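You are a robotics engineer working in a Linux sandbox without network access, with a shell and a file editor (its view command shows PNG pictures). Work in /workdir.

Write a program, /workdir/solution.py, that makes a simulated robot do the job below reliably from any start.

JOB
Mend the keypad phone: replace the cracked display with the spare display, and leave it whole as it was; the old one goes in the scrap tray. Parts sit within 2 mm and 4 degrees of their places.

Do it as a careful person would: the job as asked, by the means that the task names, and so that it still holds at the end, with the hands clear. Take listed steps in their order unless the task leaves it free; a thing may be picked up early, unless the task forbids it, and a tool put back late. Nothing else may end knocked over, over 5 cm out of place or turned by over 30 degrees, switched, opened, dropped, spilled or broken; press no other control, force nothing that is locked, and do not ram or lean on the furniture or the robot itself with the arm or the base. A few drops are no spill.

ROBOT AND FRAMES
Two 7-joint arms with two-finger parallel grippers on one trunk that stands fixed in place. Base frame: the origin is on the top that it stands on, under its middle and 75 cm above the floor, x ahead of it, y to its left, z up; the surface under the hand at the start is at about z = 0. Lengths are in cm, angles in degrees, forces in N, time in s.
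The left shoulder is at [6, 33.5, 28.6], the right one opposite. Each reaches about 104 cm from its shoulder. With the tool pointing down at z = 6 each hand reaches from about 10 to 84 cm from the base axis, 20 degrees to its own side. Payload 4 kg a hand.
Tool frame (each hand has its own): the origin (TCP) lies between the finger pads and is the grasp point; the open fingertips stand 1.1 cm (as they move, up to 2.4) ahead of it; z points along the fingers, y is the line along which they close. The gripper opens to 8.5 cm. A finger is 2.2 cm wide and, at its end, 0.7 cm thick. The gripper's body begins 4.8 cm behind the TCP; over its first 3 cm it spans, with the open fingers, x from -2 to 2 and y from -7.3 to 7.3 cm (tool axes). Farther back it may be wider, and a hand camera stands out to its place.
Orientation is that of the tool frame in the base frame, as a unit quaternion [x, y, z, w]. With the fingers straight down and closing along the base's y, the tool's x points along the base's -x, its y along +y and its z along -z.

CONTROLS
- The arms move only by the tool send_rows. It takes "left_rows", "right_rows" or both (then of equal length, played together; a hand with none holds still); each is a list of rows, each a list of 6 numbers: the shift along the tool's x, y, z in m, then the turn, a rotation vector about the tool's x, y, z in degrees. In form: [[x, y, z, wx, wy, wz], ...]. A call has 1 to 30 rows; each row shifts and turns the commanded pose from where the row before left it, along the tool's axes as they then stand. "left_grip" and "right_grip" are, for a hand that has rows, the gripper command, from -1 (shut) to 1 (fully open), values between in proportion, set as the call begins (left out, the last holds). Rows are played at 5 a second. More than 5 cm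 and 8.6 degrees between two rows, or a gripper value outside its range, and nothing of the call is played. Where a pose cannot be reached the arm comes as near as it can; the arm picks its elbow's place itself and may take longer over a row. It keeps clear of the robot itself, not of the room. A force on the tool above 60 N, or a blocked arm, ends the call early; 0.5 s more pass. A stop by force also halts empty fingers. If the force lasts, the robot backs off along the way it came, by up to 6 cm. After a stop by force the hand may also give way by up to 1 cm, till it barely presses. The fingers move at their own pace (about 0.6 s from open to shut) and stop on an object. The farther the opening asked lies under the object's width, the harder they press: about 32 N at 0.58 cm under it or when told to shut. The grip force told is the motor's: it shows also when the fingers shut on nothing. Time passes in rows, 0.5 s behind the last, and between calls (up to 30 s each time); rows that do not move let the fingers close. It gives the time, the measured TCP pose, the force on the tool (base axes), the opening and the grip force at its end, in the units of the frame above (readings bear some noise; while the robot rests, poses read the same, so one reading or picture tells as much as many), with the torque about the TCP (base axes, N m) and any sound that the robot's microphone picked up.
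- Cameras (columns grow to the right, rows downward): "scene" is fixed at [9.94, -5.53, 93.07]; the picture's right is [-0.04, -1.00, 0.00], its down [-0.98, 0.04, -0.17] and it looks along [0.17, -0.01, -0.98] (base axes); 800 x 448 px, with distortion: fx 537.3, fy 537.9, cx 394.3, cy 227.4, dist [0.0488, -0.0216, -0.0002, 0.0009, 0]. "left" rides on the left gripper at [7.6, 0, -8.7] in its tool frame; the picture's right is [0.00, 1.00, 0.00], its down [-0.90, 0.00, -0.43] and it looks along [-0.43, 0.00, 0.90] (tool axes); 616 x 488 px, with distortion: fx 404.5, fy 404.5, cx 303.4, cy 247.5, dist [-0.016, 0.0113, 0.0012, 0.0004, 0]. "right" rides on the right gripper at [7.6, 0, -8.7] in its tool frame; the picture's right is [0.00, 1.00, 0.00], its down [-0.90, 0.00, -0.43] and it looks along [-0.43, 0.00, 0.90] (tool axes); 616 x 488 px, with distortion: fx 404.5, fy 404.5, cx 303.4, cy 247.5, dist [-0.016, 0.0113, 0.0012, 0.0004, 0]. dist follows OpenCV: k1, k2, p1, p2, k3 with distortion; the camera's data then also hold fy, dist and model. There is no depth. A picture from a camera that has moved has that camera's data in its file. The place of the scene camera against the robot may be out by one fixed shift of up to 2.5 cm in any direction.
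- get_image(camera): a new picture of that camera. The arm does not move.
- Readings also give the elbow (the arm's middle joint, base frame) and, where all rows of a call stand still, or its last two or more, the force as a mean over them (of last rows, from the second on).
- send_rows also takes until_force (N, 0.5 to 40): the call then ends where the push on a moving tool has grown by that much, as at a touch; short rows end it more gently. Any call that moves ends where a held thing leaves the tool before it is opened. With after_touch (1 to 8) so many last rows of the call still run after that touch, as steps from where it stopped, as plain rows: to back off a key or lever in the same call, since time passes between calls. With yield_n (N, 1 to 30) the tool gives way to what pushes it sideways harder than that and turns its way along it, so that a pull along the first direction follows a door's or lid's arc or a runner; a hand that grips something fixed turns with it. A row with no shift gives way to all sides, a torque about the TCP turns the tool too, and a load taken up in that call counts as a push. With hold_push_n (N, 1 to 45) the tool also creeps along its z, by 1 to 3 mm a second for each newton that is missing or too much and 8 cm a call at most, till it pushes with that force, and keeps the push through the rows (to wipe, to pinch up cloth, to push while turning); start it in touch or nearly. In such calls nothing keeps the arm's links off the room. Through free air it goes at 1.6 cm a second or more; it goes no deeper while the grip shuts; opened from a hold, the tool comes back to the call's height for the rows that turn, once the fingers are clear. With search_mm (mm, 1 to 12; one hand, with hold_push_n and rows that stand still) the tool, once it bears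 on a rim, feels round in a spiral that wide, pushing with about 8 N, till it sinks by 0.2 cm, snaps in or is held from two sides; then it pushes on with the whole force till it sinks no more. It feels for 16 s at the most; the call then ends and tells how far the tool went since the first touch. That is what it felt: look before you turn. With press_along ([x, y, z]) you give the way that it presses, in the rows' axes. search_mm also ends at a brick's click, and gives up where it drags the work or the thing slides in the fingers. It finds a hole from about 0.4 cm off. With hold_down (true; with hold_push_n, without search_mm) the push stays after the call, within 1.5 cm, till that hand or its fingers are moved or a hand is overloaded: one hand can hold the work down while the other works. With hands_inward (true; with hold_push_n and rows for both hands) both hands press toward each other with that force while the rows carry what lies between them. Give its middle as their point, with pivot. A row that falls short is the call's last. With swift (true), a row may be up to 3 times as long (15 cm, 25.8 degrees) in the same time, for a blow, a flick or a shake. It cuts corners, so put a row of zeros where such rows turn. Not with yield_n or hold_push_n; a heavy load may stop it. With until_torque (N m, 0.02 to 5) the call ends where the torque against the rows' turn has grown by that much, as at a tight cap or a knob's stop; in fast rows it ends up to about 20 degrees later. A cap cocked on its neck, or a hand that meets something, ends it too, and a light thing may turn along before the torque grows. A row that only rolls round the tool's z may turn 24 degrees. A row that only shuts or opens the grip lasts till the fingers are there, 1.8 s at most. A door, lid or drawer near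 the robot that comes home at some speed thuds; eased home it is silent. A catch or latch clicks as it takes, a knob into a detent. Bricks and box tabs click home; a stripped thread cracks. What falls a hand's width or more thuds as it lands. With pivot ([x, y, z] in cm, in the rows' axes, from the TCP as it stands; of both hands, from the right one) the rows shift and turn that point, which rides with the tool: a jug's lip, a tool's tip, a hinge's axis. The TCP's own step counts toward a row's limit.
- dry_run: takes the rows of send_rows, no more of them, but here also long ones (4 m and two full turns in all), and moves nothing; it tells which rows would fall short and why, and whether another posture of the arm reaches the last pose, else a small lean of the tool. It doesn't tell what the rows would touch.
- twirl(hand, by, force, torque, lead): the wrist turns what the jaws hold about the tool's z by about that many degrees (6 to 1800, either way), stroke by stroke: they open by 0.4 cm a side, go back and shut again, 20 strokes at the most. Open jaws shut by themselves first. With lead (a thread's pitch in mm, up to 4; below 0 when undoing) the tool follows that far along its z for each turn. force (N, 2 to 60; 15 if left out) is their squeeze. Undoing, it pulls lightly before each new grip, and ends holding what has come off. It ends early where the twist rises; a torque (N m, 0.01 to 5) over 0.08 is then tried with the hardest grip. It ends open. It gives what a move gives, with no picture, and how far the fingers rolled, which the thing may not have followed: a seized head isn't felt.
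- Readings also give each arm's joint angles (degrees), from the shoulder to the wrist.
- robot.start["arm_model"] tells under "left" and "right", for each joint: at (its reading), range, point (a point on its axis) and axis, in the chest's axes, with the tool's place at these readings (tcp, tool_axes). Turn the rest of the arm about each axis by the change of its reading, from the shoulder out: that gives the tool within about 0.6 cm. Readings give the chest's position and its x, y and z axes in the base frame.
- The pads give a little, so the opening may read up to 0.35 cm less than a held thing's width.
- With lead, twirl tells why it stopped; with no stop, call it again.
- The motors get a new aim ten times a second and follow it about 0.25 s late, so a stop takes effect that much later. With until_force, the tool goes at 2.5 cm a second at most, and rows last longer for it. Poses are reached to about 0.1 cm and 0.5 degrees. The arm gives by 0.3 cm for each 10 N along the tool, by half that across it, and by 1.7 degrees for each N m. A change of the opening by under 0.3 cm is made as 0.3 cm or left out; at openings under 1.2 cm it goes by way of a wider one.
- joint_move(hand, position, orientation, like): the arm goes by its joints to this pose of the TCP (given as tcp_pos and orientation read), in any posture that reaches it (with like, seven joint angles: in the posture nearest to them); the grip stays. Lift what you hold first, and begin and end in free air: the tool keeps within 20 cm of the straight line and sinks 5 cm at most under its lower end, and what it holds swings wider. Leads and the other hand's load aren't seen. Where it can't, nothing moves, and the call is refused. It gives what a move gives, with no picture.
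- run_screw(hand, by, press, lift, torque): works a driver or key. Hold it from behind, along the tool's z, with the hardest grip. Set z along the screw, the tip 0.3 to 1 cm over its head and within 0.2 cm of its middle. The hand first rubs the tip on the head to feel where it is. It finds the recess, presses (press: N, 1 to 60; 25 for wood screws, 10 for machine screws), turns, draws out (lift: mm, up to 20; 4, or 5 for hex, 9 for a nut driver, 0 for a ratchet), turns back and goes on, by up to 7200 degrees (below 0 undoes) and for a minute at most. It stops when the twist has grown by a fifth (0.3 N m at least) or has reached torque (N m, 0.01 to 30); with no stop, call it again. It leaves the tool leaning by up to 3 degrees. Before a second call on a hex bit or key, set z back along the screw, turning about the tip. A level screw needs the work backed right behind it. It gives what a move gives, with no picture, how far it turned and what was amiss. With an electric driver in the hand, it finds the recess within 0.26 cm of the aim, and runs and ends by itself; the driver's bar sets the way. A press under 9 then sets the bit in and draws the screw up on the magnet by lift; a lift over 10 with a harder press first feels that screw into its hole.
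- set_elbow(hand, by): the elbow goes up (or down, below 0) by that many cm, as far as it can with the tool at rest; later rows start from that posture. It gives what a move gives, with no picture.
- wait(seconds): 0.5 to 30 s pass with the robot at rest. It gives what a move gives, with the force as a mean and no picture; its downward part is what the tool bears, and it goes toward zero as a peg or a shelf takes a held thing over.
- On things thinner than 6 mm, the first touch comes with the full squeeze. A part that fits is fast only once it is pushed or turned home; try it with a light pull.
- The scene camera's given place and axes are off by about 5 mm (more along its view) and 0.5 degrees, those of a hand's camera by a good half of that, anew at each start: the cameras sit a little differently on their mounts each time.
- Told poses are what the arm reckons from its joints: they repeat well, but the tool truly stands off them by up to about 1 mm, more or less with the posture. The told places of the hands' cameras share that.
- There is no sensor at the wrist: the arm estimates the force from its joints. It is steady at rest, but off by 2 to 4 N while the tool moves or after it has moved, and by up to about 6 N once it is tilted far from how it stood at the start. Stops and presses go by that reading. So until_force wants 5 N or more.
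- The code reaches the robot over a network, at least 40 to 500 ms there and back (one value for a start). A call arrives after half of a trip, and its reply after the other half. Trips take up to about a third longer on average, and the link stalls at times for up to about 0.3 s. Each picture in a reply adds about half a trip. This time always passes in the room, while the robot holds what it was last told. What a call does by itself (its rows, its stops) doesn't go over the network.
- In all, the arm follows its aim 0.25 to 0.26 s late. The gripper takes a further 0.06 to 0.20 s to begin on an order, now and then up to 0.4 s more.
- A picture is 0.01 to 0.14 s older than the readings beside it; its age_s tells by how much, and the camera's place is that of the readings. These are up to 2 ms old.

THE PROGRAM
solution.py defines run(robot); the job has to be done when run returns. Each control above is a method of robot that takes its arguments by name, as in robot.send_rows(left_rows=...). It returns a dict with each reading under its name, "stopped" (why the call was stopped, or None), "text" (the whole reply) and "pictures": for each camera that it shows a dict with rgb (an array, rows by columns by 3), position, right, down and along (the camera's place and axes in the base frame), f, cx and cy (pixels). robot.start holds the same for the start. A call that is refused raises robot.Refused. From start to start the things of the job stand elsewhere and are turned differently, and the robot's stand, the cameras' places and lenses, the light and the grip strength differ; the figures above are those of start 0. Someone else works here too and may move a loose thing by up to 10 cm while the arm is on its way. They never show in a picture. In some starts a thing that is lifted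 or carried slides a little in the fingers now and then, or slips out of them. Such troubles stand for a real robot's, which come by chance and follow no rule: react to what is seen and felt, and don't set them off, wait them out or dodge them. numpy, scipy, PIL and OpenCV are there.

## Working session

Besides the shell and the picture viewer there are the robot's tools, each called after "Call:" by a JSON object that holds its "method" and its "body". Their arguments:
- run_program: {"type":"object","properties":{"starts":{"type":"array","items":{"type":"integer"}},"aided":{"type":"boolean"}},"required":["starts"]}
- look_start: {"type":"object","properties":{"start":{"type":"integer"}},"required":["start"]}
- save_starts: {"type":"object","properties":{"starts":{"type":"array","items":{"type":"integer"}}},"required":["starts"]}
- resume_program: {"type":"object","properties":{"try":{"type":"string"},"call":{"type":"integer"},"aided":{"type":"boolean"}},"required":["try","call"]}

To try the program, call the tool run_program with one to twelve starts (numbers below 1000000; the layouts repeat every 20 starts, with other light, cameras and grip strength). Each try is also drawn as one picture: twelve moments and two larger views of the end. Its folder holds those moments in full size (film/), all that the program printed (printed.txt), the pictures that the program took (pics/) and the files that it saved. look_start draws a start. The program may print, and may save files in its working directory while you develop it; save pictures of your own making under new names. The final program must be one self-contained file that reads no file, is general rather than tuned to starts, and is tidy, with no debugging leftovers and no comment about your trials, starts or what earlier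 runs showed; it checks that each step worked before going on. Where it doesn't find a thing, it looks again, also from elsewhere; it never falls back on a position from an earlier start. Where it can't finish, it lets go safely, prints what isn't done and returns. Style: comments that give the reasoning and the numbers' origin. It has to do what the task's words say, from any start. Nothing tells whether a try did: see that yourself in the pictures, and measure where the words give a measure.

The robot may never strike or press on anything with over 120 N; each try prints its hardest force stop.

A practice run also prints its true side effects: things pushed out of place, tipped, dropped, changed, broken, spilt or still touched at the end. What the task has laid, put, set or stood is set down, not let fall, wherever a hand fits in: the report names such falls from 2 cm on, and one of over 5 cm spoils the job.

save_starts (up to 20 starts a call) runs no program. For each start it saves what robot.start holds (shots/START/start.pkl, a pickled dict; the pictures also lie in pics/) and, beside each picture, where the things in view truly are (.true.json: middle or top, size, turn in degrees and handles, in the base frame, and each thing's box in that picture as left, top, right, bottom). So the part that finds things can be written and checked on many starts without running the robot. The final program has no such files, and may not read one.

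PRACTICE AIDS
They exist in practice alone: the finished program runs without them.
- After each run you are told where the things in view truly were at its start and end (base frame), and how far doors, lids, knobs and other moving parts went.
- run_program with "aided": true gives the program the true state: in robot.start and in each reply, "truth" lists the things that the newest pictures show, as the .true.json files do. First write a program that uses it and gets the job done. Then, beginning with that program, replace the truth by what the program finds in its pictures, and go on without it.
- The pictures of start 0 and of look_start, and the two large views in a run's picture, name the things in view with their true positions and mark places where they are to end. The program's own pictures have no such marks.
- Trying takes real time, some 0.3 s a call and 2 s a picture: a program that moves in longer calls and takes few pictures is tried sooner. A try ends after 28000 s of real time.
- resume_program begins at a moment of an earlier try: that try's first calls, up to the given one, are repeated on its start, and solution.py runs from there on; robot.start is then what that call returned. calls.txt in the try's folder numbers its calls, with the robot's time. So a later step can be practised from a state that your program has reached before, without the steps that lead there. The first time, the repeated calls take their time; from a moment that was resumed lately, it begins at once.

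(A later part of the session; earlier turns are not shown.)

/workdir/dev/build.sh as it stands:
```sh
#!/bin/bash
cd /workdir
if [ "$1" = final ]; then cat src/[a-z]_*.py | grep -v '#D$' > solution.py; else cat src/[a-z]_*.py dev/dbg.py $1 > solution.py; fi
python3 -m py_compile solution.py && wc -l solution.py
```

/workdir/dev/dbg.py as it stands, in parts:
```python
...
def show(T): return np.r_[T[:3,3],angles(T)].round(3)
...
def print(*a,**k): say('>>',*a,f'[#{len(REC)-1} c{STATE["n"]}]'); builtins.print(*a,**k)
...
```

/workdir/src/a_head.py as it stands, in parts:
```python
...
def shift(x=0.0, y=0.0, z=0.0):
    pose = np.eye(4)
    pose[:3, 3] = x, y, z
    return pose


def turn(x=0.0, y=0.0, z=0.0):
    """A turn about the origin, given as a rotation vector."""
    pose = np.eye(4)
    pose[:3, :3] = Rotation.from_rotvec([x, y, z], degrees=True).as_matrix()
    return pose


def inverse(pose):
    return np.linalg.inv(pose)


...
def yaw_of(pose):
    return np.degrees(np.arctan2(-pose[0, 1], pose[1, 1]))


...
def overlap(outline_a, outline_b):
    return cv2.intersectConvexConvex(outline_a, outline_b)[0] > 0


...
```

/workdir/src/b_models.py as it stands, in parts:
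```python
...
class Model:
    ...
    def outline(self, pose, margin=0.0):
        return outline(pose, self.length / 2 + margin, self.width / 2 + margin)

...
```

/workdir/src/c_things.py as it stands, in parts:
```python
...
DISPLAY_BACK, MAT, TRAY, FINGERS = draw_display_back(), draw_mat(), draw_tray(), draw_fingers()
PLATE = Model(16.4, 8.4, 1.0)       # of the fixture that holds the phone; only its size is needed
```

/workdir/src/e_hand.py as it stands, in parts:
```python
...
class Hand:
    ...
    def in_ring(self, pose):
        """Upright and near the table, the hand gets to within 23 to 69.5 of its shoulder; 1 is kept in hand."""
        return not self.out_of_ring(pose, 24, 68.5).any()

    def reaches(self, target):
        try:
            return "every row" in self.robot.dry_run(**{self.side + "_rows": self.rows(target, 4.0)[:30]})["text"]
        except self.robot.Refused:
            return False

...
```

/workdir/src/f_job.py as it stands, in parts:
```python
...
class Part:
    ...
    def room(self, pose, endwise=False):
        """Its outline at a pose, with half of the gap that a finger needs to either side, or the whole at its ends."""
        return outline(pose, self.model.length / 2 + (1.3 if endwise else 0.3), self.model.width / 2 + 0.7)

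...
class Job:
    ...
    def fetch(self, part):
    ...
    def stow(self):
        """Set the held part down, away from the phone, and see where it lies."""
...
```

Call:
{"method": "run_program", "body": {"starts": [173,350,153,133,8,28,104,146], "aided": true}}

```text
start 173: the program ran to its end; ended at 267 s after 185 calls; force stops 0; side effects: none; picture: runs/046_start173/film.png
truly, at the start (base frame, cm): spare display middle [15.1, 6.7, 1.3], turned -70.0 degrees; keypad middle [21.2, -5.0, 2.3], turned -90.0 degrees; display bezel middle [26.3, -5.0, 2.2], turned -90.0 degrees; phone cover middle [23.8, -5.0, 2.2], turned -90.0 degrees; cracked display middle [26.5, -5.0, 2.2], turned -90.0 degrees; scrap top [13.5, -17.5, 0.4], turned -80.0 degrees; leaflet middle [52.7, -0.7, 13.3], turned -92.0 degrees
truly, at the end (base frame, cm): spare display middle [26.5, -5.0, 2.2], turned -90.0 degrees; keypad middle [21.3, -5.0, 2.3], turned -90.0 degrees; display bezel middle [26.3, -5.0, 2.2], turned -90.0 degrees; phone cover middle [23.8, -5.0, 2.2], turned -90.0 degrees; cracked display middle [13.6, -17.7, 0.6], turned -131.0 degrees; scrap top [13.5, -17.6, 0.4], turned -80.0 degrees; parts mat middle [18.7, 12.7, 0.6], turned -70.0 degrees; keypad phone middle [23.8, -5.0, 1.5], turned -90.0 degrees; leaflet middle [52.7, -0.7, 13.3], turned -92.0 degrees; scrap tray middle [13.5, -17.6, 1.1], turned -80.0 degrees
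The phone is whole again with the spare display, and the cracked one is in the scrap tray.
END calls 185 pictures 54 t 266.6

start 350: the program ran to its end; ended at 284 s after 199 calls; force stops 0; side effects: none; picture: runs/046_start350/film.png
truly, at the start (base frame, cm): spare display middle [19.6, 14.8, 1.3], turned -121.0 degrees; keypad middle [26.2, -5.0, 2.3], turned -90.0 degrees; display bezel middle [31.3, -5.0, 2.2], turned -90.0 degrees; phone cover middle [28.8, -5.0, 2.2], turned -90.0 degrees; cracked display middle [31.5, -5.0, 2.2], turned -90.0 degrees; scrap top [34.1, -21.2, 0.4], turned -109.0 degrees; parts mat middle [26.6, 15.8, 0.6], turned -121.0 degrees; leaflet middle [57.2, -12.4, 13.3], turned -94.0 degrees; keypad phone middle [28.8, -5.0, 1.5], turned -90.0 degrees; scrap tray middle [34.1, -21.2, 1.1], turned -109.0 degrees; shield can middle [44.5, 47.2, 1.2], turned -90.0 degrees
truly, at the end (base frame, cm): spare display middle [31.5, -5.0, 2.2], turned -90.0 degrees; keypad middle [26.3, -5.0, 2.3], turned -90.0 degrees; display bezel middle [31.3, -5.0, 2.2], turned -90.0 degrees; phone cover middle [28.8, -5.0, 2.2], turned -90.0 degrees; cracked display middle [34.3, -21.3, 0.6], turned -121.0 degrees; scrap top [34.1, -21.2, 0.4], turned -109.0 degrees; parts mat middle [26.6, 15.8, 0.6], turned -121.0 degrees; keypad phone middle [28.8, -5.0, 1.5], turned -90.0 degrees; leaflet middle [57.2, -12.4, 13.3], turned -94.0 degrees; scrap tray middle [34.1, -21.2, 1.1], turned -109.0 degrees
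The phone is whole again with the spare display, and the cracked one is in the scrap tray.
END calls 199 pictures 57 t 283.9

start 153: the program ran to its end; ended at 234 s after 194 calls; force stops 0; side effects: none; picture: runs/046_start153/film.png
truly, at the start (base frame, cm): spare display middle [15.1, 6.7, 1.3], turned -70.0 degrees; keypad middle [21.2, -5.0, 2.3], turned -90.0 degrees; display bezel middle [26.3, -5.0, 2.2], turned -90.0 degrees; phone cover middle [23.8, -5.0, 2.2], turned -90.0 degrees; cracked display middle [26.5, -5.0, 2.2], turned -90.0 degrees; scrap top [13.5, -17.5, 0.4], turned -80.0 degrees; leaflet middle [52.7, -0.7, 13.3], turned -92.0 degrees; keypad phone middle [23.8, -5.0, 1.5], turned -90.0 degrees; scrap tray middle [13.5, -17.5, 1.1], turned -80.0 degrees
truly, at the end (base frame, cm): spare display middle [26.5, -5.0, 2.2], turned -90.0 degrees; keypad middle [21.2, -5.0, 2.3], turned -90.0 degrees; display bezel middle [26.2, -5.0, 2.2], turned -90.0 degrees; phone cover middle [23.8, -5.0, 2.2], turned -90.0 degrees; cracked display middle [13.5, -17.6, 0.6], turned -131.0 degrees; scrap top [13.5, -17.6, 0.4], turned -80.0 degrees; parts mat middle [18.7, 12.7, 0.6], turned -70.0 degrees; keypad phone middle [23.8, -5.0, 1.5], turned -90.0 degrees; leaflet middle [52.7, -0.7, 13.3], turned -92.0 degrees; scrap tray middle [13.5, -17.6, 1.1], turned -80.0 degrees
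The phone is whole again with the spare display, and the cracked one is in the scrap tray.
END calls 194 pictures 56 t 234.3

start 133: the program ran to its end; ended at 353 s after 196 calls; force stops 0; side effects: none; picture: runs/046_start133/film.png
truly, at the start (base frame, cm): spare display middle [15.1, 6.7, 1.3], turned -70.0 degrees; keypad middle [21.2, -5.0, 2.3], turned -90.0 degrees; display bezel middle [26.3, -5.0, 2.2], turned -90.0 degrees; phone cover middle [23.8, -5.0, 2.2], turned -90.0 degrees; cracked display middle [26.5, -5.0, 2.2], turned -90.0 degrees; scrap top [13.5, -17.5, 0.4], turned -80.0 degrees; leaflet middle [52.7, -0.7, 13.3], turned -92.0 degrees
truly, at the end (base frame, cm): spare display middle [26.5, -5.0, 2.2], turned -90.0 degrees; keypad middle [21.2, -5.0, 2.3], turned -90.0 degrees; display bezel middle [26.2, -5.0, 2.2], turned -90.0 degrees; phone cover middle [23.8, -5.0, 2.2], turned -90.0 degrees; cracked display middle [13.5, -17.7, 0.6], turned -131.0 degrees; scrap top [13.5, -17.6, 0.4], turned -80.0 degrees; parts mat middle [18.7, 12.7, 0.6], turned -70.0 degrees; keypad phone middle [23.8, -5.0, 1.5], turned -90.0 degrees; leaflet middle [52.7, -0.7, 13.3], turned -92.0 degrees; scrap tray middle [13.5, -17.6, 1.1], turned -80.0 degrees
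The phone is whole again with the spare display, and the cracked one is in the scrap tray.
END calls 196 pictures 56 t 352.9

start 8: the program ran to its end; ended at 263 s after 201 calls; force stops 0; side effects: none; picture: runs/046_start8/film.png
truly, at the start (base frame, cm): spare display middle [11.8, 9.7, 1.3], turned -101.0 degrees; keypad middle [21.2, -5.0, 2.3], turned -90.0 degrees; display bezel middle [26.3, -5.0, 2.2], turned -90.0 degrees; phone cover middle [23.8, -5.0, 2.2], turned -90.0 degrees; cracked display middle [26.5, -5.0, 2.2], turned -90.0 degrees; scrap top [28.4, -26.2, 0.4], turned -70.0 degrees; leaflet middle [52.8, 0.1, 13.3], turned -90.0 degrees; scrap tray middle [28.4, -26.2, 1.1], turned -70.0 degrees; keypad phone middle [23.8, -5.0, 1.5], turned -90.0 degrees; parts mat middle [18.1, 13.1, 0.6], turned -101.0 degrees
truly, at the end (base frame, cm): spare display middle [26.5, -5.0, 2.2], turned -90.0 degrees; keypad middle [21.3, -5.0, 2.3], turned -90.0 degrees; display bezel middle [26.3, -5.0, 2.2], turned -90.0 degrees; phone cover middle [23.8, -5.0, 2.2], turned -90.0 degrees; cracked display middle [28.5, -26.3, 0.6], turned -124.0 degrees; scrap top [28.4, -26.2, 0.4], turned -70.0 degrees; parts mat middle [18.1, 13.1, 0.6], turned -101.0 degrees; keypad phone middle [23.8, -5.0, 1.5], turned -90.0 degrees; leaflet middle [52.8, 0.1, 13.3], turned -90.0 degrees
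The phone is whole again with the spare display, and the cracked one is in the scrap tray.
END calls 201 pictures 59 t 263.1

start 28: the program ran to its end; ended at 279 s after 187 calls; force stops 0; side effects: none; picture: runs/046_start28/film.png
truly, at the start (base frame, cm): spare display middle [11.8, 9.7, 1.3], turned -101.0 degrees; keypad middle [21.2, -5.0, 2.3], turned -90.0 degrees; display bezel middle [26.3, -5.0, 2.2], turned -90.0 degrees; phone cover middle [23.8, -5.0, 2.2], turned -90.0 degrees; cracked display middle [26.5, -5.0, 2.2], turned -90.0 degrees; scrap top [28.4, -26.2, 0.4], turned -70.0 degrees; leaflet middle [52.8, 0.1, 13.3], turned -90.0 degrees; scrap tray middle [28.4, -26.2, 1.1], turned -70.0 degrees; keypad phone middle [23.8, -5.0, 1.5], turned -90.0 degrees; parts mat middle [18.1, 13.1, 0.6], turned -101.0 degrees
truly, at the end (base frame, cm): spare display middle [26.5, -5.0, 2.2], turned -90.0 degrees; keypad middle [21.3, -5.0, 2.3], turned -90.0 degrees; display bezel middle [26.3, -5.0, 2.2], turned -90.0 degrees; phone cover middle [23.8, -5.0, 2.2], turned -90.0 degrees; cracked display middle [28.5, -26.4, 0.6], turned -125.0 degrees; scrap top [28.4, -26.2, 0.4], turned -70.0 degrees; parts mat middle [18.0, 13.1, 0.6], turned -101.0 degrees; keypad phone middle [23.8, -5.0, 1.5], turned -90.0 degrees; leaflet middle [52.8, 0.1, 13.3], turned -90.0 degrees
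The phone is whole again with the spare display, and the cracked one is in the scrap tray.
END calls 187 pictures 55 t 279.1

start 104: the program ran to its end; ended at 329 s after 185 calls; force stops 0; side effects: none; picture: runs/046_start104/film.png
truly, at the start (base frame, cm): spare display middle [19.0, 9.1, 1.3], turned -90.0 degrees; keypad middle [26.2, -5.0, 2.3], turned -90.0 degrees; display bezel middle [31.3, -5.0, 2.2], turned -90.0 degrees; phone cover middle [28.8, -5.0, 2.2], turned -90.0 degrees; cracked display middle [31.5, -5.0, 2.2], turned -90.0 degrees; scrap top [21.2, -19.0, 0.4], turned -103.0 degrees; leaflet middle [57.6, 1.8, 13.3], turned -90.0 degrees; parts mat middle [24.5, 13.6, 0.6], turned -90.0 degrees; keypad phone middle [28.8, -5.0, 1.5], turned -90.0 degrees; scrap tray middle [21.2, -19.0, 1.1], turned -103.0 degrees
truly, at the end (base frame, cm): spare display middle [31.6, -5.0, 2.2], turned -90.0 degrees; keypad middle [26.3, -5.0, 2.3], turned -90.0 degrees; display bezel middle [31.3, -5.0, 2.2], turned -90.0 degrees; phone cover middle [28.8, -5.0, 2.2], turned -90.0 degrees; cracked display middle [21.4, -19.0, 0.6], turned -127.0 degrees; scrap top [21.2, -19.0, 0.4], turned -103.0 degrees; parts mat middle [24.5, 13.6, 0.6], turned -90.0 degrees; keypad phone middle [28.8, -5.0, 1.5], turned -90.0 degrees; leaflet middle [57.6, 1.8, 13.3], turned -90.0 degrees; scrap tray middle [21.2, -19.0, 1.1], turned -103.0 degrees
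The phone is whole again with the spare display, and the cracked one is in the scrap tray.
END calls 185 pictures 53 t 329.0

start 146: the program ran to its end; ended at 271 s after 201 calls; force stops 0; side effects: none; picture: runs/046_start146/film.png
truly, at the start (base frame, cm): spare display middle [20.4, 11.8, 1.3], turned -115.0 degrees; keypad middle [21.2, -5.0, 2.3], turned -90.0 degrees; display bezel middle [26.3, -5.0, 2.2], turned -90.0 degrees; phone cover middle [23.8, -5.0, 2.2], turned -90.0 degrees; cracked display middle [26.5, -5.0, 2.2], turned -90.0 degrees; scrap top [23.3, -16.3, 0.4], turned 104.0 degrees; leaflet middle [53.6, -1.7, 13.3], turned -86.0 degrees; parts mat middle [27.3, 13.5, 0.6], turned -115.0 degrees; keypad phone middle [23.8, -5.0, 1.5], turned -90.0 degrees; scrap tray middle [23.3, -16.3, 1.1], turned 104.0 degrees
truly, at the end (base frame, cm): spare display middle [26.5, -5.0, 2.2], turned -90.0 degrees; keypad middle [21.2, -5.0, 2.3], turned -90.0 degrees; display bezel middle [26.3, -5.0, 2.2], turned -90.0 degrees; phone cover middle [23.8, -5.0, 2.2], turned -90.0 degrees; cracked display middle [23.3, -16.4, 0.6], turned -126.0 degrees; scrap top [23.3, -16.3, 0.4], turned 104.0 degrees; parts mat middle [27.3, 13.5, 0.6], turned -115.0 degrees; keypad phone middle [23.8, -5.0, 1.5], turned -90.0 degrees; leaflet middle [53.6, -1.7, 13.3], turned -86.0 degrees; scrap tray middle [23.3, -16.3, 1.1], turned 104.0 degrees
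take off the keypad: the keypad slipped out of the fingers
The phone is whole again with the spare display, and the cracked one is in the scrap tray.
END calls 201 pictures 56 t 270.7
```

```bash
cd /workdir; cat runs/041_start173/printed.txt | head -30; ls runs/041_start173/pics | tr '\n' ' ' | cut -c1-2500; grep -n "" runs/041_start173/calls.txt | sed -n 150,168p; grep -n "STEP\|located bezel" runs/046_start173/log.txt
```

```text
take off the cover: the cover slipped out of the fingers
fit the bezel: the bezel is nowhere to be seen
fit the bezel: the hand ended 15.0 cm and 76 degrees short of its aim
fit the bezel: the hand ended 14.5 cm and 75 degrees short of its aim
fit the bezel: the hand ended 14.2 cm and 58 degrees short of its aim
fit the bezel: the hand ended 13.8 cm and 57 degrees short of its aim
fit the bezel: the hand ended 13.5 cm and 56 degrees short of its aim
fit the bezel: the hand ended 14.0 cm and 58 degrees short of its aim
fit the bezel: the hand ended 13.6 cm and 56 degrees short of its aim
fit the bezel: the hand ended 13.2 cm and 55 degrees short of its aim
fit the bezel: the hand ended 14.1 cm and 58 degrees short of its aim
fit the bezel: the hand ended 13.7 cm and 57 degrees short of its aim
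fit the bezel: the hand ended 13.4 cm and 55 degrees short of its aim
Not done: gave up trying to fit the bezel.
Not in the phone: bezel, keypad, cover
The cracked display is in the scrap tray.
000_left.json 000_left.png 000_right.json 000_right.png 000_scene.json 000_scene.png 006_left.json 006_left.png 008_left.json 008_left.png 011_left.json 011_left.png 014_left.json 014_left.png 016_left.json 016_left.png 019_left.json 019_left.png 022_left.json 022_left.png 024_left.json 024_left.png 027_left.json 027_left.png 029_left.json 029_left.png 036_left.json 036_left.png 042_left.json 042_left.png 045_left.json 045_left.png 052_left.json 052_left.png 056_left.json 056_left.png 064_left.json 064_left.png 067_left.json 067_left.png 070_left.json 070_left.png 078_left.json 078_left.png 081_left.json 081_left.png 089_left.json 089_left.png 092_left.json 092_left.png 099_left.json 099_left.png 103_left.json 103_left.png 111_left.json 111_left.png 114_left.json 114_left.png 117_left.json 117_left.png 119_left.json 119_left.png 126_left.json 126_left.png 128_left.json 128_left.png 135_left.json 135_left.png 138_left.json 138_left.png 140_left.json 140_left.png 147_left.json 147_left.png 149_left.json 149_left.png 151_left.json 151_left.png 155_left.json 155_left.png 159_left.json 159_left.png 161_left.json 161_left.png 164_left.json 164_left.png 167_left.json 167_left.png 170_left.json 170_left.png 172_left.json 172_left.png 175_left.json 175_left.png 177_left.json 177_left.png 180_left.json 180_left.png 182_left.json 182_left.png 185_left.json 185_left.png 187_left.json 187_left.png 190_left.json 190_left.png 199_right.json 199_right.png 204_right.json 204_right.png 218_left.json 218_left.png 241_left.json 241_left.png 264_left.json 264_left.png 
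150:150 236.8 s get_image
151:151 244.7 s send_rows
152:152 244.9 s get_image
153:153 253.9 s send_rows
154:154 254.1 s get_image
155:155 264.8 s send_rows
156:156 265.0 s get_image
157:157 275.0 s send_rows
158:158 275.2 s get_image
159:159 283.2 s send_rows
160:160 286.1 s send_rows
161:161 289.1 s send_rows
162:162 290.5 s send_rows
163:163 291.4 s send_rows
164:164 292.3 s send_rows
165:165 293.2 s send_rows
166:166 293.4 s get_image
167:167 295.0 s send_rows
168:168 295.9 s send_rows
1:STEP find the phone, the mat and the tray [call 0 t 0]
25:STEP take off the cover [call 22 t 58.9]
59:STEP take off the keypad [call 42 t 82.0]
86:STEP take off the bezel [call 61 t 105.1]
89:  located bezel [26.594 -5.039  2.399 -0.146 -0.076 -0.149] TRUE [26.2, -5.0, 2.2] 0 t0
112:  located bezel [ 29.884 -14.081   0.386   0.063  -0.16   -0.226] TRUE [29.5, -14.1, 0.2] 0 t0
113:STEP put the cracked display in the scrap tray [call 79 t 127.8]
147:STEP fit the spare display [call 102 t 161.1]
183:STEP fit the bezel [call 121 t 184.9]
186:  located bezel [ 29.794 -14.019   0.244  -0.014   0.051  -0.28 ] TRUE [29.5, -14.1, 0.2] 0 t0
218:  located bezel [26.534 -4.984  2.392 -0.031 -0.063 -0.062] TRUE [26.2, -5.0, 2.2] 0 t0
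222:STEP fit the keypad [call 141 t 209.4]
265:STEP fit the cover [call 163 t 235.6]
```

```bash
cd /workdir; cat > /tmp/xshift.py <<'EOF'

# ---- experiment: the robot itself lays each waiting part elsewhere on the table, then forgets that it did
_pi=Job.put_in
def _put_in(job,part):
    if part.state=='stowed' and not hasattr(part,'xx'):
        part.xx=1
        rng=np.random.default_rng(int(abs(part.pose[0,3])*1000))
        _fp=job.free_place; old=part.pose.copy()
        def fp(p):
            hand=job.hand
            level = shift(*job.phone[:2, 3], job.table) @ turn(z=yaw_of(job.phone))
            blocked = [PLATE.outline(level, 0.8), TRAY.outline(job.tray, 1.2), MAT.outline(job.mat,0.2)] + job.taken
            blocked += [o.room(o.pose) for o in job.stack + [job.cracked] if o is not p]
            for k in range(3000):
                a=rng.uniform(0,2*np.pi); r=rng.uniform(3,10+k/200)
                g=shift(old[0,3]+r*np.cos(a),old[1,3]+r*np.sin(a),job.table)@turn(z=np.clip(yaw_of(old)+rng.uniform(-35,35),-45,45))
                place=g@shift(z=p.model.height)
                if 12<g[0,3]<40-p.model.length/2 and not any(overlap(p.room(g),o) for o in blocked) and hand.in_ring(place) and hand.reaches(place@inverse(hand.hold)): return place
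            return _fp(p)
        job.free_place=fp
        try:
            job.fetch(part); job.stow()
            print('XX',part.name,show(old).round(0)[[0,1,2,5]],'->',show(part.pose).round(0)[[0,1,2,5]]); part.pose=old
        finally: job.free_place=_fp
    _pi(job,part)
Job.put_in=_put_in
EOF
dev/build.sh /tmp/xshift.py
```

```text
1373 solution.py
```

Call:
{"method": "run_program", "body": {"starts": [173,350,8,104,146,41,62,83,125,167], "aided": true}}

```text
start 173: the program ran to its end; ended at 569 s after 366 calls; force stops 0; side effects: none; picture: runs/047_start173/film.png
truly, at the start (base frame, cm): spare display middle [15.1, 6.7, 1.3], turned -70.0 degrees; keypad middle [21.2, -5.0, 2.3], turned -90.0 degrees; display bezel middle [26.3, -5.0, 2.2], turned -90.0 degrees; phone cover middle [23.8, -5.0, 2.2], turned -90.0 degrees; cracked display middle [26.5, -5.0, 2.2], turned -90.0 degrees; scrap top [13.5, -17.5, 0.4], turned -80.0 degrees; leaflet middle [52.7, -0.7, 13.3], turned -92.0 degrees
truly, at the end (base frame, cm): spare display middle [26.5, -5.0, 2.2], turned -90.0 degrees; keypad middle [21.2, -5.0, 2.3], turned -90.0 degrees; display bezel middle [26.2, -5.0, 2.2], turned -90.0 degrees; phone cover middle [23.8, -5.0, 2.2], turned -90.0 degrees; cracked display middle [13.1, -17.4, 0.6], turned -130.0 degrees; scrap top [13.1, -17.5, 0.4], turned -79.0 degrees; parts mat middle [18.7, 12.7, 0.6], turned -70.0 degrees; keypad phone middle [23.8, -5.0, 1.5], turned -90.0 degrees; leaflet middle [52.7, -0.7, 13.3], turned -92.0 degrees; scrap tray middle [13.1, -17.5, 1.1], turned -79.0 degrees
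put the cracked display in the scrap tray: the cracked display slipped out of the fingers
put the cracked display in the scrap tray: the cracked display slipped out of the fingers
XX spare display [15.  7.  1. 20.] -> [33. 12.  0.  7.]
fit the spare display: the spare display slipped out of the fingers
fit the spare display: the spare display needs a new grip
XX bezel [ 30. -14.   0.  -0.] -> [ 33. -19.   0.  28.]
fit the bezel: the bezel slipped out of the fingers
XX keypad [ 24. -14.   1.  -0.] -> [ 33. -18.   1.  33.]
XX cover [24.  7.  2. 19.] -> [32. 26.  1. 26.]
The phone is whole again with the spare display, and the cracked one is in the scrap tray.
END calls 366 pictures 105 t 568.7

start 350: the program ran to its end; ended at 501 s after 349 calls; force stops 0; side effects: none; picture: runs/047_start350/film.png
truly, at the start (base frame, cm): spare display middle [19.6, 14.8, 1.3], turned -121.0 degrees; keypad middle [26.2, -5.0, 2.3], turned -90.0 degrees; display bezel middle [31.3, -5.0, 2.2], turned -90.0 degrees; phone cover middle [28.8, -5.0, 2.2], turned -90.0 degrees; cracked display middle [31.5, -5.0, 2.2], turned -90.0 degrees; scrap top [34.1, -21.2, 0.4], turned -109.0 degrees; parts mat middle [26.6, 15.8, 0.6], turned -121.0 degrees; leaflet middle [57.2, -12.4, 13.3], turned -94.0 degrees; keypad phone middle [28.8, -5.0, 1.5], turned -90.0 degrees; scrap tray middle [34.1, -21.2, 1.1], turned -109.0 degrees; shield can middle [44.5, 47.2, 1.2], turned -90.0 degrees
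truly, at the end (base frame, cm): spare display middle [31.5, -5.0, 2.2], turned -90.0 degrees; keypad middle [26.3, -5.1, 2.4], turned -90.0 degrees; display bezel middle [31.3, -5.0, 2.2], turned -89.0 degrees; phone cover middle [28.8, -5.0, 2.2], turned -89.0 degrees; cracked display middle [34.3, -21.2, 0.6], turned -121.0 degrees; scrap top [34.1, -21.2, 0.4], turned -109.0 degrees; parts mat middle [26.6, 15.8, 0.6], turned -121.0 degrees; keypad phone middle [28.8, -5.0, 1.5], turned -90.0 degrees; leaflet middle [57.2, -12.4, 13.3], turned -94.0 degrees; scrap tray middle [34.1, -21.2, 1.1], turned -109.0 degrees
XX spare display [ 20.  15.   2. -31.] -> [ 16.   6.   0. -45.]
XX bezel [ 30.  13.   1. -31.] -> [37.  4.  0. -0.]
fit the bezel: the bezel is not down on its seat
fit the bezel: the bezel is not down on its seat
XX keypad [ 27.   8.   2. -31.] -> [ 19.   4.   1. -29.]
fit the keypad: the keypad slipped out of the fingers
XX cover [ 32.  19.   2. -31.] -> [ 31.  28.   1. -31.]
The phone is whole again with the spare display, and the cracked one is in the scrap tray.
END calls 349 pictures 94 t 501.3

start 8: the program ran to its end; ended at 352 s after 281 calls; force stops 0; side effects: none; picture: runs/047_start8/film.png
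truly, at the start (base frame, cm): spare display middle [11.8, 9.7, 1.3], turned -101.0 degrees; keypad middle [21.2, -5.0, 2.3], turned -90.0 degrees; display bezel middle [26.3, -5.0, 2.2], turned -90.0 degrees; phone cover middle [23.8, -5.0, 2.2], turned -90.0 degrees; cracked display middle [26.5, -5.0, 2.2], turned -90.0 degrees; scrap top [28.4, -26.2, 0.4], turned -70.0 degrees; leaflet middle [52.8, 0.1, 13.3], turned -90.0 degrees; scrap tray middle [28.4, -26.2, 1.1], turned -70.0 degrees; keypad phone middle [23.8, -5.0, 1.5], turned -90.0 degrees; parts mat middle [18.1, 13.1, 0.6], turned -101.0 degrees
truly, at the end (base frame, cm): spare display middle [26.5, -5.0, 2.2], turned -90.0 degrees; keypad middle [21.2, -5.0, 2.3], turned -90.0 degrees; display bezel middle [26.2, -5.0, 2.2], turned -90.0 degrees; phone cover middle [23.8, -5.0, 2.2], turned -90.0 degrees; cracked display middle [28.4, -26.2, 0.6], turned -125.0 degrees; scrap top [28.4, -26.2, 0.4], turned -70.0 degrees; parts mat middle [18.1, 13.1, 0.6], turned -101.0 degrees; keypad phone middle [23.8, -5.0, 1.5], turned -90.0 degrees; leaflet middle [52.8, 0.1, 13.3], turned -90.0 degrees
XX spare display [ 12.  10.   1. -12.] -> [ 12.   2.   0. -19.]
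XX bezel [ 18. -14.   0.  -0.] -> [ 12. -15.   0.  17.]
XX keypad [ 24. -14.   1.  -0.] -> [ 19. -17.   1. -14.]
XX cover [ 20.   6.   1. -12.] -> [ 34.   5.   1. -11.]
The phone is whole again with the spare display, and the cracked one is in the scrap tray.
END calls 281 pictures 80 t 351.9

start 104: the program ran to its end; ended at 531 s after 291 calls; force stops 0; side effects: none; picture: runs/047_start104/film.png
truly, at the start (base frame, cm): spare display middle [19.0, 9.1, 1.3], turned -90.0 degrees; keypad middle [26.2, -5.0, 2.3], turned -90.0 degrees; display bezel middle [31.3, -5.0, 2.2], turned -90.0 degrees; phone cover middle [28.8, -5.0, 2.2], turned -90.0 degrees; cracked display middle [31.5, -5.0, 2.2], turned -90.0 degrees; scrap top [21.2, -19.0, 0.4], turned -103.0 degrees; leaflet middle [57.6, 1.8, 13.3], turned -90.0 degrees; parts mat middle [24.5, 13.6, 0.6], turned -90.0 degrees; keypad phone middle [28.8, -5.0, 1.5], turned -90.0 degrees; scrap tray middle [21.2, -19.0, 1.1], turned -103.0 degrees
truly, at the end (base frame, cm): spare display middle [31.5, -5.0, 2.2], turned -89.0 degrees; keypad middle [26.2, -5.0, 2.3], turned -90.0 degrees; display bezel middle [31.3, -5.0, 2.2], turned -90.0 degrees; phone cover middle [28.8, -5.0, 2.2], turned -90.0 degrees; cracked display middle [21.4, -19.1, 0.6], turned -127.0 degrees; scrap top [21.2, -19.0, 0.4], turned -103.0 degrees; parts mat middle [24.5, 13.6, 0.6], turned -90.0 degrees; keypad phone middle [28.8, -5.0, 1.5], turned -90.0 degrees; leaflet middle [57.6, 1.8, 13.3], turned -90.0 degrees; scrap tray middle [21.2, -19.0, 1.1], turned -103.0 degrees
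XX spare display [19.  9.  2.  0.] -> [17.  1.  0. -7.]
XX bezel [29. 13.  1.  0.] -> [ 30.  28.   0. -34.]
XX keypad [29.  7.  2.  0.] -> [ 16.  -1.   1. -12.]
XX cover [28. 19.  2. -0.] -> [33. 28.  1. 14.]
The phone is whole again with the spare display, and the cracked one is in the scrap tray.
END calls 291 pictures 82 t 530.3

start 146: the program ran to its end; ended at 467 s after 344 calls; force stops 0; side effects: none; picture: runs/047_start146/film.png
truly, at the start (base frame, cm): spare display middle [20.4, 11.8, 1.3], turned -115.0 degrees; keypad middle [21.2, -5.0, 2.3], turned -90.0 degrees; display bezel middle [26.3, -5.0, 2.2], turned -90.0 degrees; phone cover middle [23.8, -5.0, 2.2], turned -90.0 degrees; cracked display middle [26.5, -5.0, 2.2], turned -90.0 degrees; scrap top [23.3, -16.3, 0.4], turned 104.0 degrees; leaflet middle [53.6, -1.7, 13.3], turned -86.0 degrees; parts mat middle [27.3, 13.5, 0.6], turned -115.0 degrees; keypad phone middle [23.8, -5.0, 1.5], turned -90.0 degrees; scrap tray middle [23.3, -16.3, 1.1], turned 104.0 degrees
truly, at the end (base frame, cm): spare display middle [26.5, -5.0, 2.2], turned -90.0 degrees; keypad middle [21.3, -5.0, 2.3], turned -90.0 degrees; display bezel middle [26.3, -5.0, 2.2], turned -90.0 degrees; phone cover middle [23.8, -5.0, 2.2], turned -90.0 degrees; cracked display middle [23.3, -16.4, 0.6], turned -125.0 degrees; scrap top [23.3, -16.3, 0.4], turned 104.0 degrees; parts mat middle [27.3, 13.5, 0.6], turned -115.0 degrees; keypad phone middle [23.8, -5.0, 1.5], turned -90.0 degrees; leaflet middle [53.6, -1.7, 13.3], turned -86.0 degrees; scrap tray middle [23.3, -16.3, 1.1], turned 104.0 degrees
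XX spare display [ 20.  12.   1. -25.] -> [ 29.  27.   0. -45.]
XX bezel [16.  4.  0.  0.] -> [13.  6.  0. -1.]
fit the bezel: the bezel slipped out of the fingers
fit the bezel: the bezel slipped out of the fingers
fit the bezel: the fingers closed badly on the bezel
fit the spare display: the fingers closed badly on the bezel
XX keypad [ 29.   6.   2. -25.] -> [37.  0.  1. -1.]
XX cover [ 32.  17.   2. -25.] -> [34. 26.  1. -9.]
The phone is whole again with the spare display, and the cracked one is in the scrap tray.
END calls 344 pictures 93 t 466.7

start 41: the program ran to its end; ended at 343 s after 271 calls; force stops 0; side effects: none; picture: runs/047_start41/film.png
truly, at the start (base frame, cm): spare display middle [21.8, 12.2, 1.3], turned -85.0 degrees; keypad middle [26.2, -5.0, 2.3], turned -90.0 degrees; display bezel middle [31.3, -5.0, 2.2], turned -90.0 degrees; phone cover middle [28.8, -5.0, 2.2], turned -90.0 degrees; cracked display middle [31.5, -5.0, 2.2], turned -90.0 degrees; scrap top [25.2, -22.2, 0.4], turned -66.0 degrees; leaflet middle [55.9, -4.3, 13.3], turned -85.0 degrees; keypad phone middle [28.8, -5.0, 1.5], turned -90.0 degrees; parts mat middle [26.9, 17.1, 0.6], turned -85.0 degrees; scrap tray middle [25.2, -22.2, 1.1], turned -66.0 degrees
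truly, at the end (base frame, cm): spare display middle [31.6, -5.0, 2.2], turned -90.0 degrees; keypad middle [26.3, -5.0, 2.4], turned -90.0 degrees; display bezel middle [31.3, -5.0, 2.2], turned -90.0 degrees; phone cover middle [28.8, -5.0, 2.2], turned -90.0 degrees; cracked display middle [25.3, -22.2, 0.6], turned -126.0 degrees; scrap top [25.2, -22.2, 0.4], turned -66.0 degrees; parts mat middle [26.9, 17.1, 0.6], turned -85.0 degrees; keypad phone middle [28.8, -5.0, 1.5], turned -90.0 degrees; leaflet middle [55.9, -4.3, 13.3], turned -85.0 degrees; scrap tray middle [25.2, -22.2, 1.1], turned -66.0 degrees
XX spare display [22. 12.  1.  5.] -> [ 21.   4.   0. -13.]
fit the bezel: the bezel slipped out of the fingers
XX keypad [32. 11.  2.  4.] -> [35.  4.  1. -1.]
XX cover [30. 23.  2.  5.] -> [ 34.  32.   1. -29.]
The phone is whole again with the spare display, and the cracked one is in the scrap tray.
END calls 271 pictures 77 t 342.6

start 62: the program ran to its end; ended at 519 s after 324 calls; force stops 0; side effects: none; picture: runs/047_start62/film.png
truly, at the start (base frame, cm): spare display middle [33.1, 9.1, 1.3], turned -69.0 degrees; keypad middle [26.2, -5.0, 2.3], turned -90.0 degrees; display bezel middle [31.3, -5.0, 2.2], turned -90.0 degrees; phone cover middle [28.8, -5.0, 2.2], turned -90.0 degrees; cracked display middle [31.5, -5.0, 2.2], turned -90.0 degrees; scrap top [23.1, -17.0, 0.4], turned -87.0 degrees; leaflet middle [60.5, -11.3, 13.3], turned -91.0 degrees; parts mat middle [36.6, 15.3, 0.6], turned -69.0 degrees; keypad phone middle [28.8, -5.0, 1.5], turned -90.0 degrees; scrap tray middle [23.1, -17.0, 1.1], turned -87.0 degrees
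truly, at the end (base frame, cm): spare display middle [31.6, -5.1, 2.2], turned -90.0 degrees; keypad middle [26.3, -5.1, 2.4], turned -90.0 degrees; display bezel middle [31.3, -5.0, 2.2], turned -90.0 degrees; phone cover middle [28.8, -5.0, 2.2], turned -90.0 degrees; cracked display middle [23.1, -17.1, 0.6], turned -125.0 degrees; scrap top [23.1, -17.0, 0.4], turned -87.0 degrees; parts mat middle [36.6, 15.3, 0.6], turned -69.0 degrees; keypad phone middle [28.8, -5.0, 1.5], turned -90.0 degrees; scrap tray middle [23.1, -17.0, 1.1], turned -87.0 degrees; leaflet middle [60.5, -11.3, 13.3], turned -91.0 degrees
XX spare display [33.  9.  2. 21.] -> [26.  7.  0.  7.]
fit the spare display: the spare display slipped out of the fingers
XX bezel [41. 16.  1. 21.] -> [33. 28.  0. 14.]
XX keypad [43. 11.  2. 21.] -> [23.  8.  1. 45.]
fit the keypad: the keypad slipped out of the fingers
fit the keypad: the keypad needs a new grip
XX cover [38. 21.  2. 21.] -> [34. 30.  1. 22.]
fit the cover: the cover slipped out of the fingers
The phone is whole again with the spare display, and the cracked one is in the scrap tray.
END calls 324 pictures 89 t 519.0

start 83: the program ran to its end; ended at 428 s after 297 calls; force stops 0; side effects: none; picture: runs/047_start83/film.png
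truly, at the start (base frame, cm): spare display middle [24.4, 11.6, 1.3], turned -93.0 degrees; keypad middle [26.2, -5.0, 2.3], turned -90.0 degrees; display bezel middle [31.3, -5.0, 2.2], turned -90.0 degrees; phone cover middle [28.8, -5.0, 2.2], turned -90.0 degrees; cracked display middle [31.5, -5.0, 2.2], turned -90.0 degrees; scrap top [17.2, -18.3, 0.4], turned -65.0 degrees; parts mat middle [30.1, 15.8, 0.6], turned -93.0 degrees; leaflet middle [55.1, -7.4, 13.3], turned -90.0 degrees; keypad phone middle [28.8, -5.0, 1.5], turned -90.0 degrees; scrap tray middle [17.2, -18.3, 1.1], turned -65.0 degrees; shield can middle [44.5, 47.2, 1.2], turned -90.0 degrees
truly, at the end (base frame, cm): spare display middle [31.5, -5.0, 2.2], turned -90.0 degrees; keypad middle [26.2, -5.0, 2.3], turned -90.0 degrees; display bezel middle [31.2, -5.0, 2.2], turned -90.0 degrees; phone cover middle [28.8, -5.0, 2.2], turned -90.0 degrees; cracked display middle [17.2, -18.5, 0.6], turned -129.0 degrees; scrap top [17.2, -18.3, 0.4], turned -65.0 degrees; parts mat middle [30.1, 15.8, 0.6], turned -93.0 degrees; keypad phone middle [28.8, -5.0, 1.5], turned -90.0 degrees; leaflet middle [55.1, -7.4, 13.3], turned -90.0 degrees; scrap tray middle [17.2, -18.3, 1.1], turned -65.0 degrees
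XX spare display [24. 12.  1. -3.] -> [ 16.  12.   0. -16.]
XX bezel [35. 15.  1. -3.] -> [34. 29.  0. 14.]
XX keypad [34.  9.  2. -3.] -> [25.  3.  1. -6.]
XX cover [34. 21.  2. -3.] -> [ 31.  30.   1. -24.]
The phone is whole again with the spare display, and the cracked one is in the scrap tray.
END calls 297 pictures 84 t 427.7

start 125: the program ran to its end; ended at 431 s after 317 calls; force stops 0; side effects: none; picture: runs/047_start125/film.png
truly, at the start (base frame, cm): spare display middle [20.8, 6.7, 1.3], turned -73.0 degrees; keypad middle [26.2, -5.0, 2.3], turned -90.0 degrees; display bezel middle [31.3, -5.0, 2.2], turned -90.0 degrees; phone cover middle [28.8, -5.0, 2.2], turned -90.0 degrees; cracked display middle [31.5, -5.0, 2.2], turned -90.0 degrees; scrap top [36.4, -19.7, 0.4], turned -91.0 degrees; leaflet middle [55.9, -7.6, 13.3], turned -88.0 degrees; scrap tray middle [36.4, -19.7, 1.1], turned -91.0 degrees; keypad phone middle [28.8, -5.0, 1.5], turned -90.0 degrees
truly, at the end (base frame, cm): spare display middle [31.5, -5.0, 2.2], turned -90.0 degrees; keypad middle [26.3, -5.0, 2.3], turned -89.0 degrees; display bezel middle [31.3, -5.0, 2.2], turned -90.0 degrees; phone cover middle [28.8, -5.0, 2.2], turned -89.0 degrees; cracked display middle [36.6, -19.7, 0.6], turned -120.0 degrees; scrap top [36.4, -19.7, 0.4], turned -91.0 degrees; parts mat middle [24.7, 12.6, 0.6], turned -73.0 degrees; keypad phone middle [28.8, -5.0, 1.5], turned -90.0 degrees; leaflet middle [55.9, -7.6, 13.3], turned -88.0 degrees; scrap tray middle [36.4, -19.7, 1.1], turned -91.0 degrees
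XX spare display [21.  7.  1. 17.] -> [12.  5.  0.  8.]
XX bezel [18. 12.  1. 17.] -> [13.  4.  0. 14.]
XX keypad [31.  8.  2. 17.] -> [37. 22.  1. 35.]
XX cover [26. 18.  2. 17.] -> [30. 28.  1. -5.]
The phone is whole again with the spare display, and the cracked one is in the scrap tray.
END calls 317 pictures 96 t 431.1

start 167: the program ran to its end; ended at 510 s after 361 calls; force stops 0; side effects: none; picture: runs/047_start167/film.png
truly, at the start (base frame, cm): spare display middle [25.3, 6.3, 1.3], turned -92.0 degrees; keypad middle [26.2, -5.0, 2.3], turned -90.0 degrees; display bezel middle [31.3, -5.0, 2.2], turned -90.0 degrees; phone cover middle [28.8, -5.0, 2.2], turned -90.0 degrees; cracked display middle [31.5, -5.0, 2.2], turned -90.0 degrees; scrap top [21.5, -19.6, 0.4], turned -55.0 degrees; leaflet middle [56.7, -7.2, 13.3], turned -84.0 degrees; parts mat middle [30.9, 10.7, 0.6], turned -92.0 degrees; keypad phone middle [28.8, -5.0, 1.5], turned -90.0 degrees; scrap tray middle [21.5, -19.6, 1.1], turned -55.0 degrees
truly, at the end (base frame, cm): spare display middle [31.5, -5.0, 2.2], turned -90.0 degrees; keypad middle [26.3, -5.0, 2.3], turned -90.0 degrees; display bezel middle [31.3, -5.0, 2.2], turned -90.0 degrees; phone cover middle [28.8, -5.0, 2.2], turned -90.0 degrees; cracked display middle [21.7, -19.7, 0.6], turned -127.0 degrees; scrap top [21.5, -19.6, 0.4], turned -55.0 degrees; parts mat middle [31.2, 10.6, 0.6], turned -91.0 degrees; keypad phone middle [28.8, -5.0, 1.5], turned -90.0 degrees; leaflet middle [56.7, -7.2, 13.3], turned -84.0 degrees; scrap tray middle [21.5, -19.6, 1.1], turned -55.0 degrees
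take off the bezel: the bezel slipped out of the fingers
take off the bezel: the fingers closed badly on the bezel
  !! MOVED parts mat [30.9, 10.7, 0.6] [31.2, 10.7, 0.6] -92.0
take off the bezel: the fingers closed badly on the bezel
XX spare display [25.  6.  1. -1.] -> [16.  8.  0. -9.]
XX bezel [36. 10.  1. -1.] -> [ 35.  24.   0. -17.]
XX keypad [35.  4.  2. -1.] -> [37. 23.  1. -3.]
fit the keypad: the fingers closed badly on the keypad
fit the keypad: the keypad slipped out of the fingers
XX cover [34. 16.  2. -1.] -> [32. 25.  1. -5.]
fit the cover: the cover needs a new grip
The phone is whole again with the spare display, and the cracked one is in the scrap tray.
END calls 361 pictures 99 t 509.6
```

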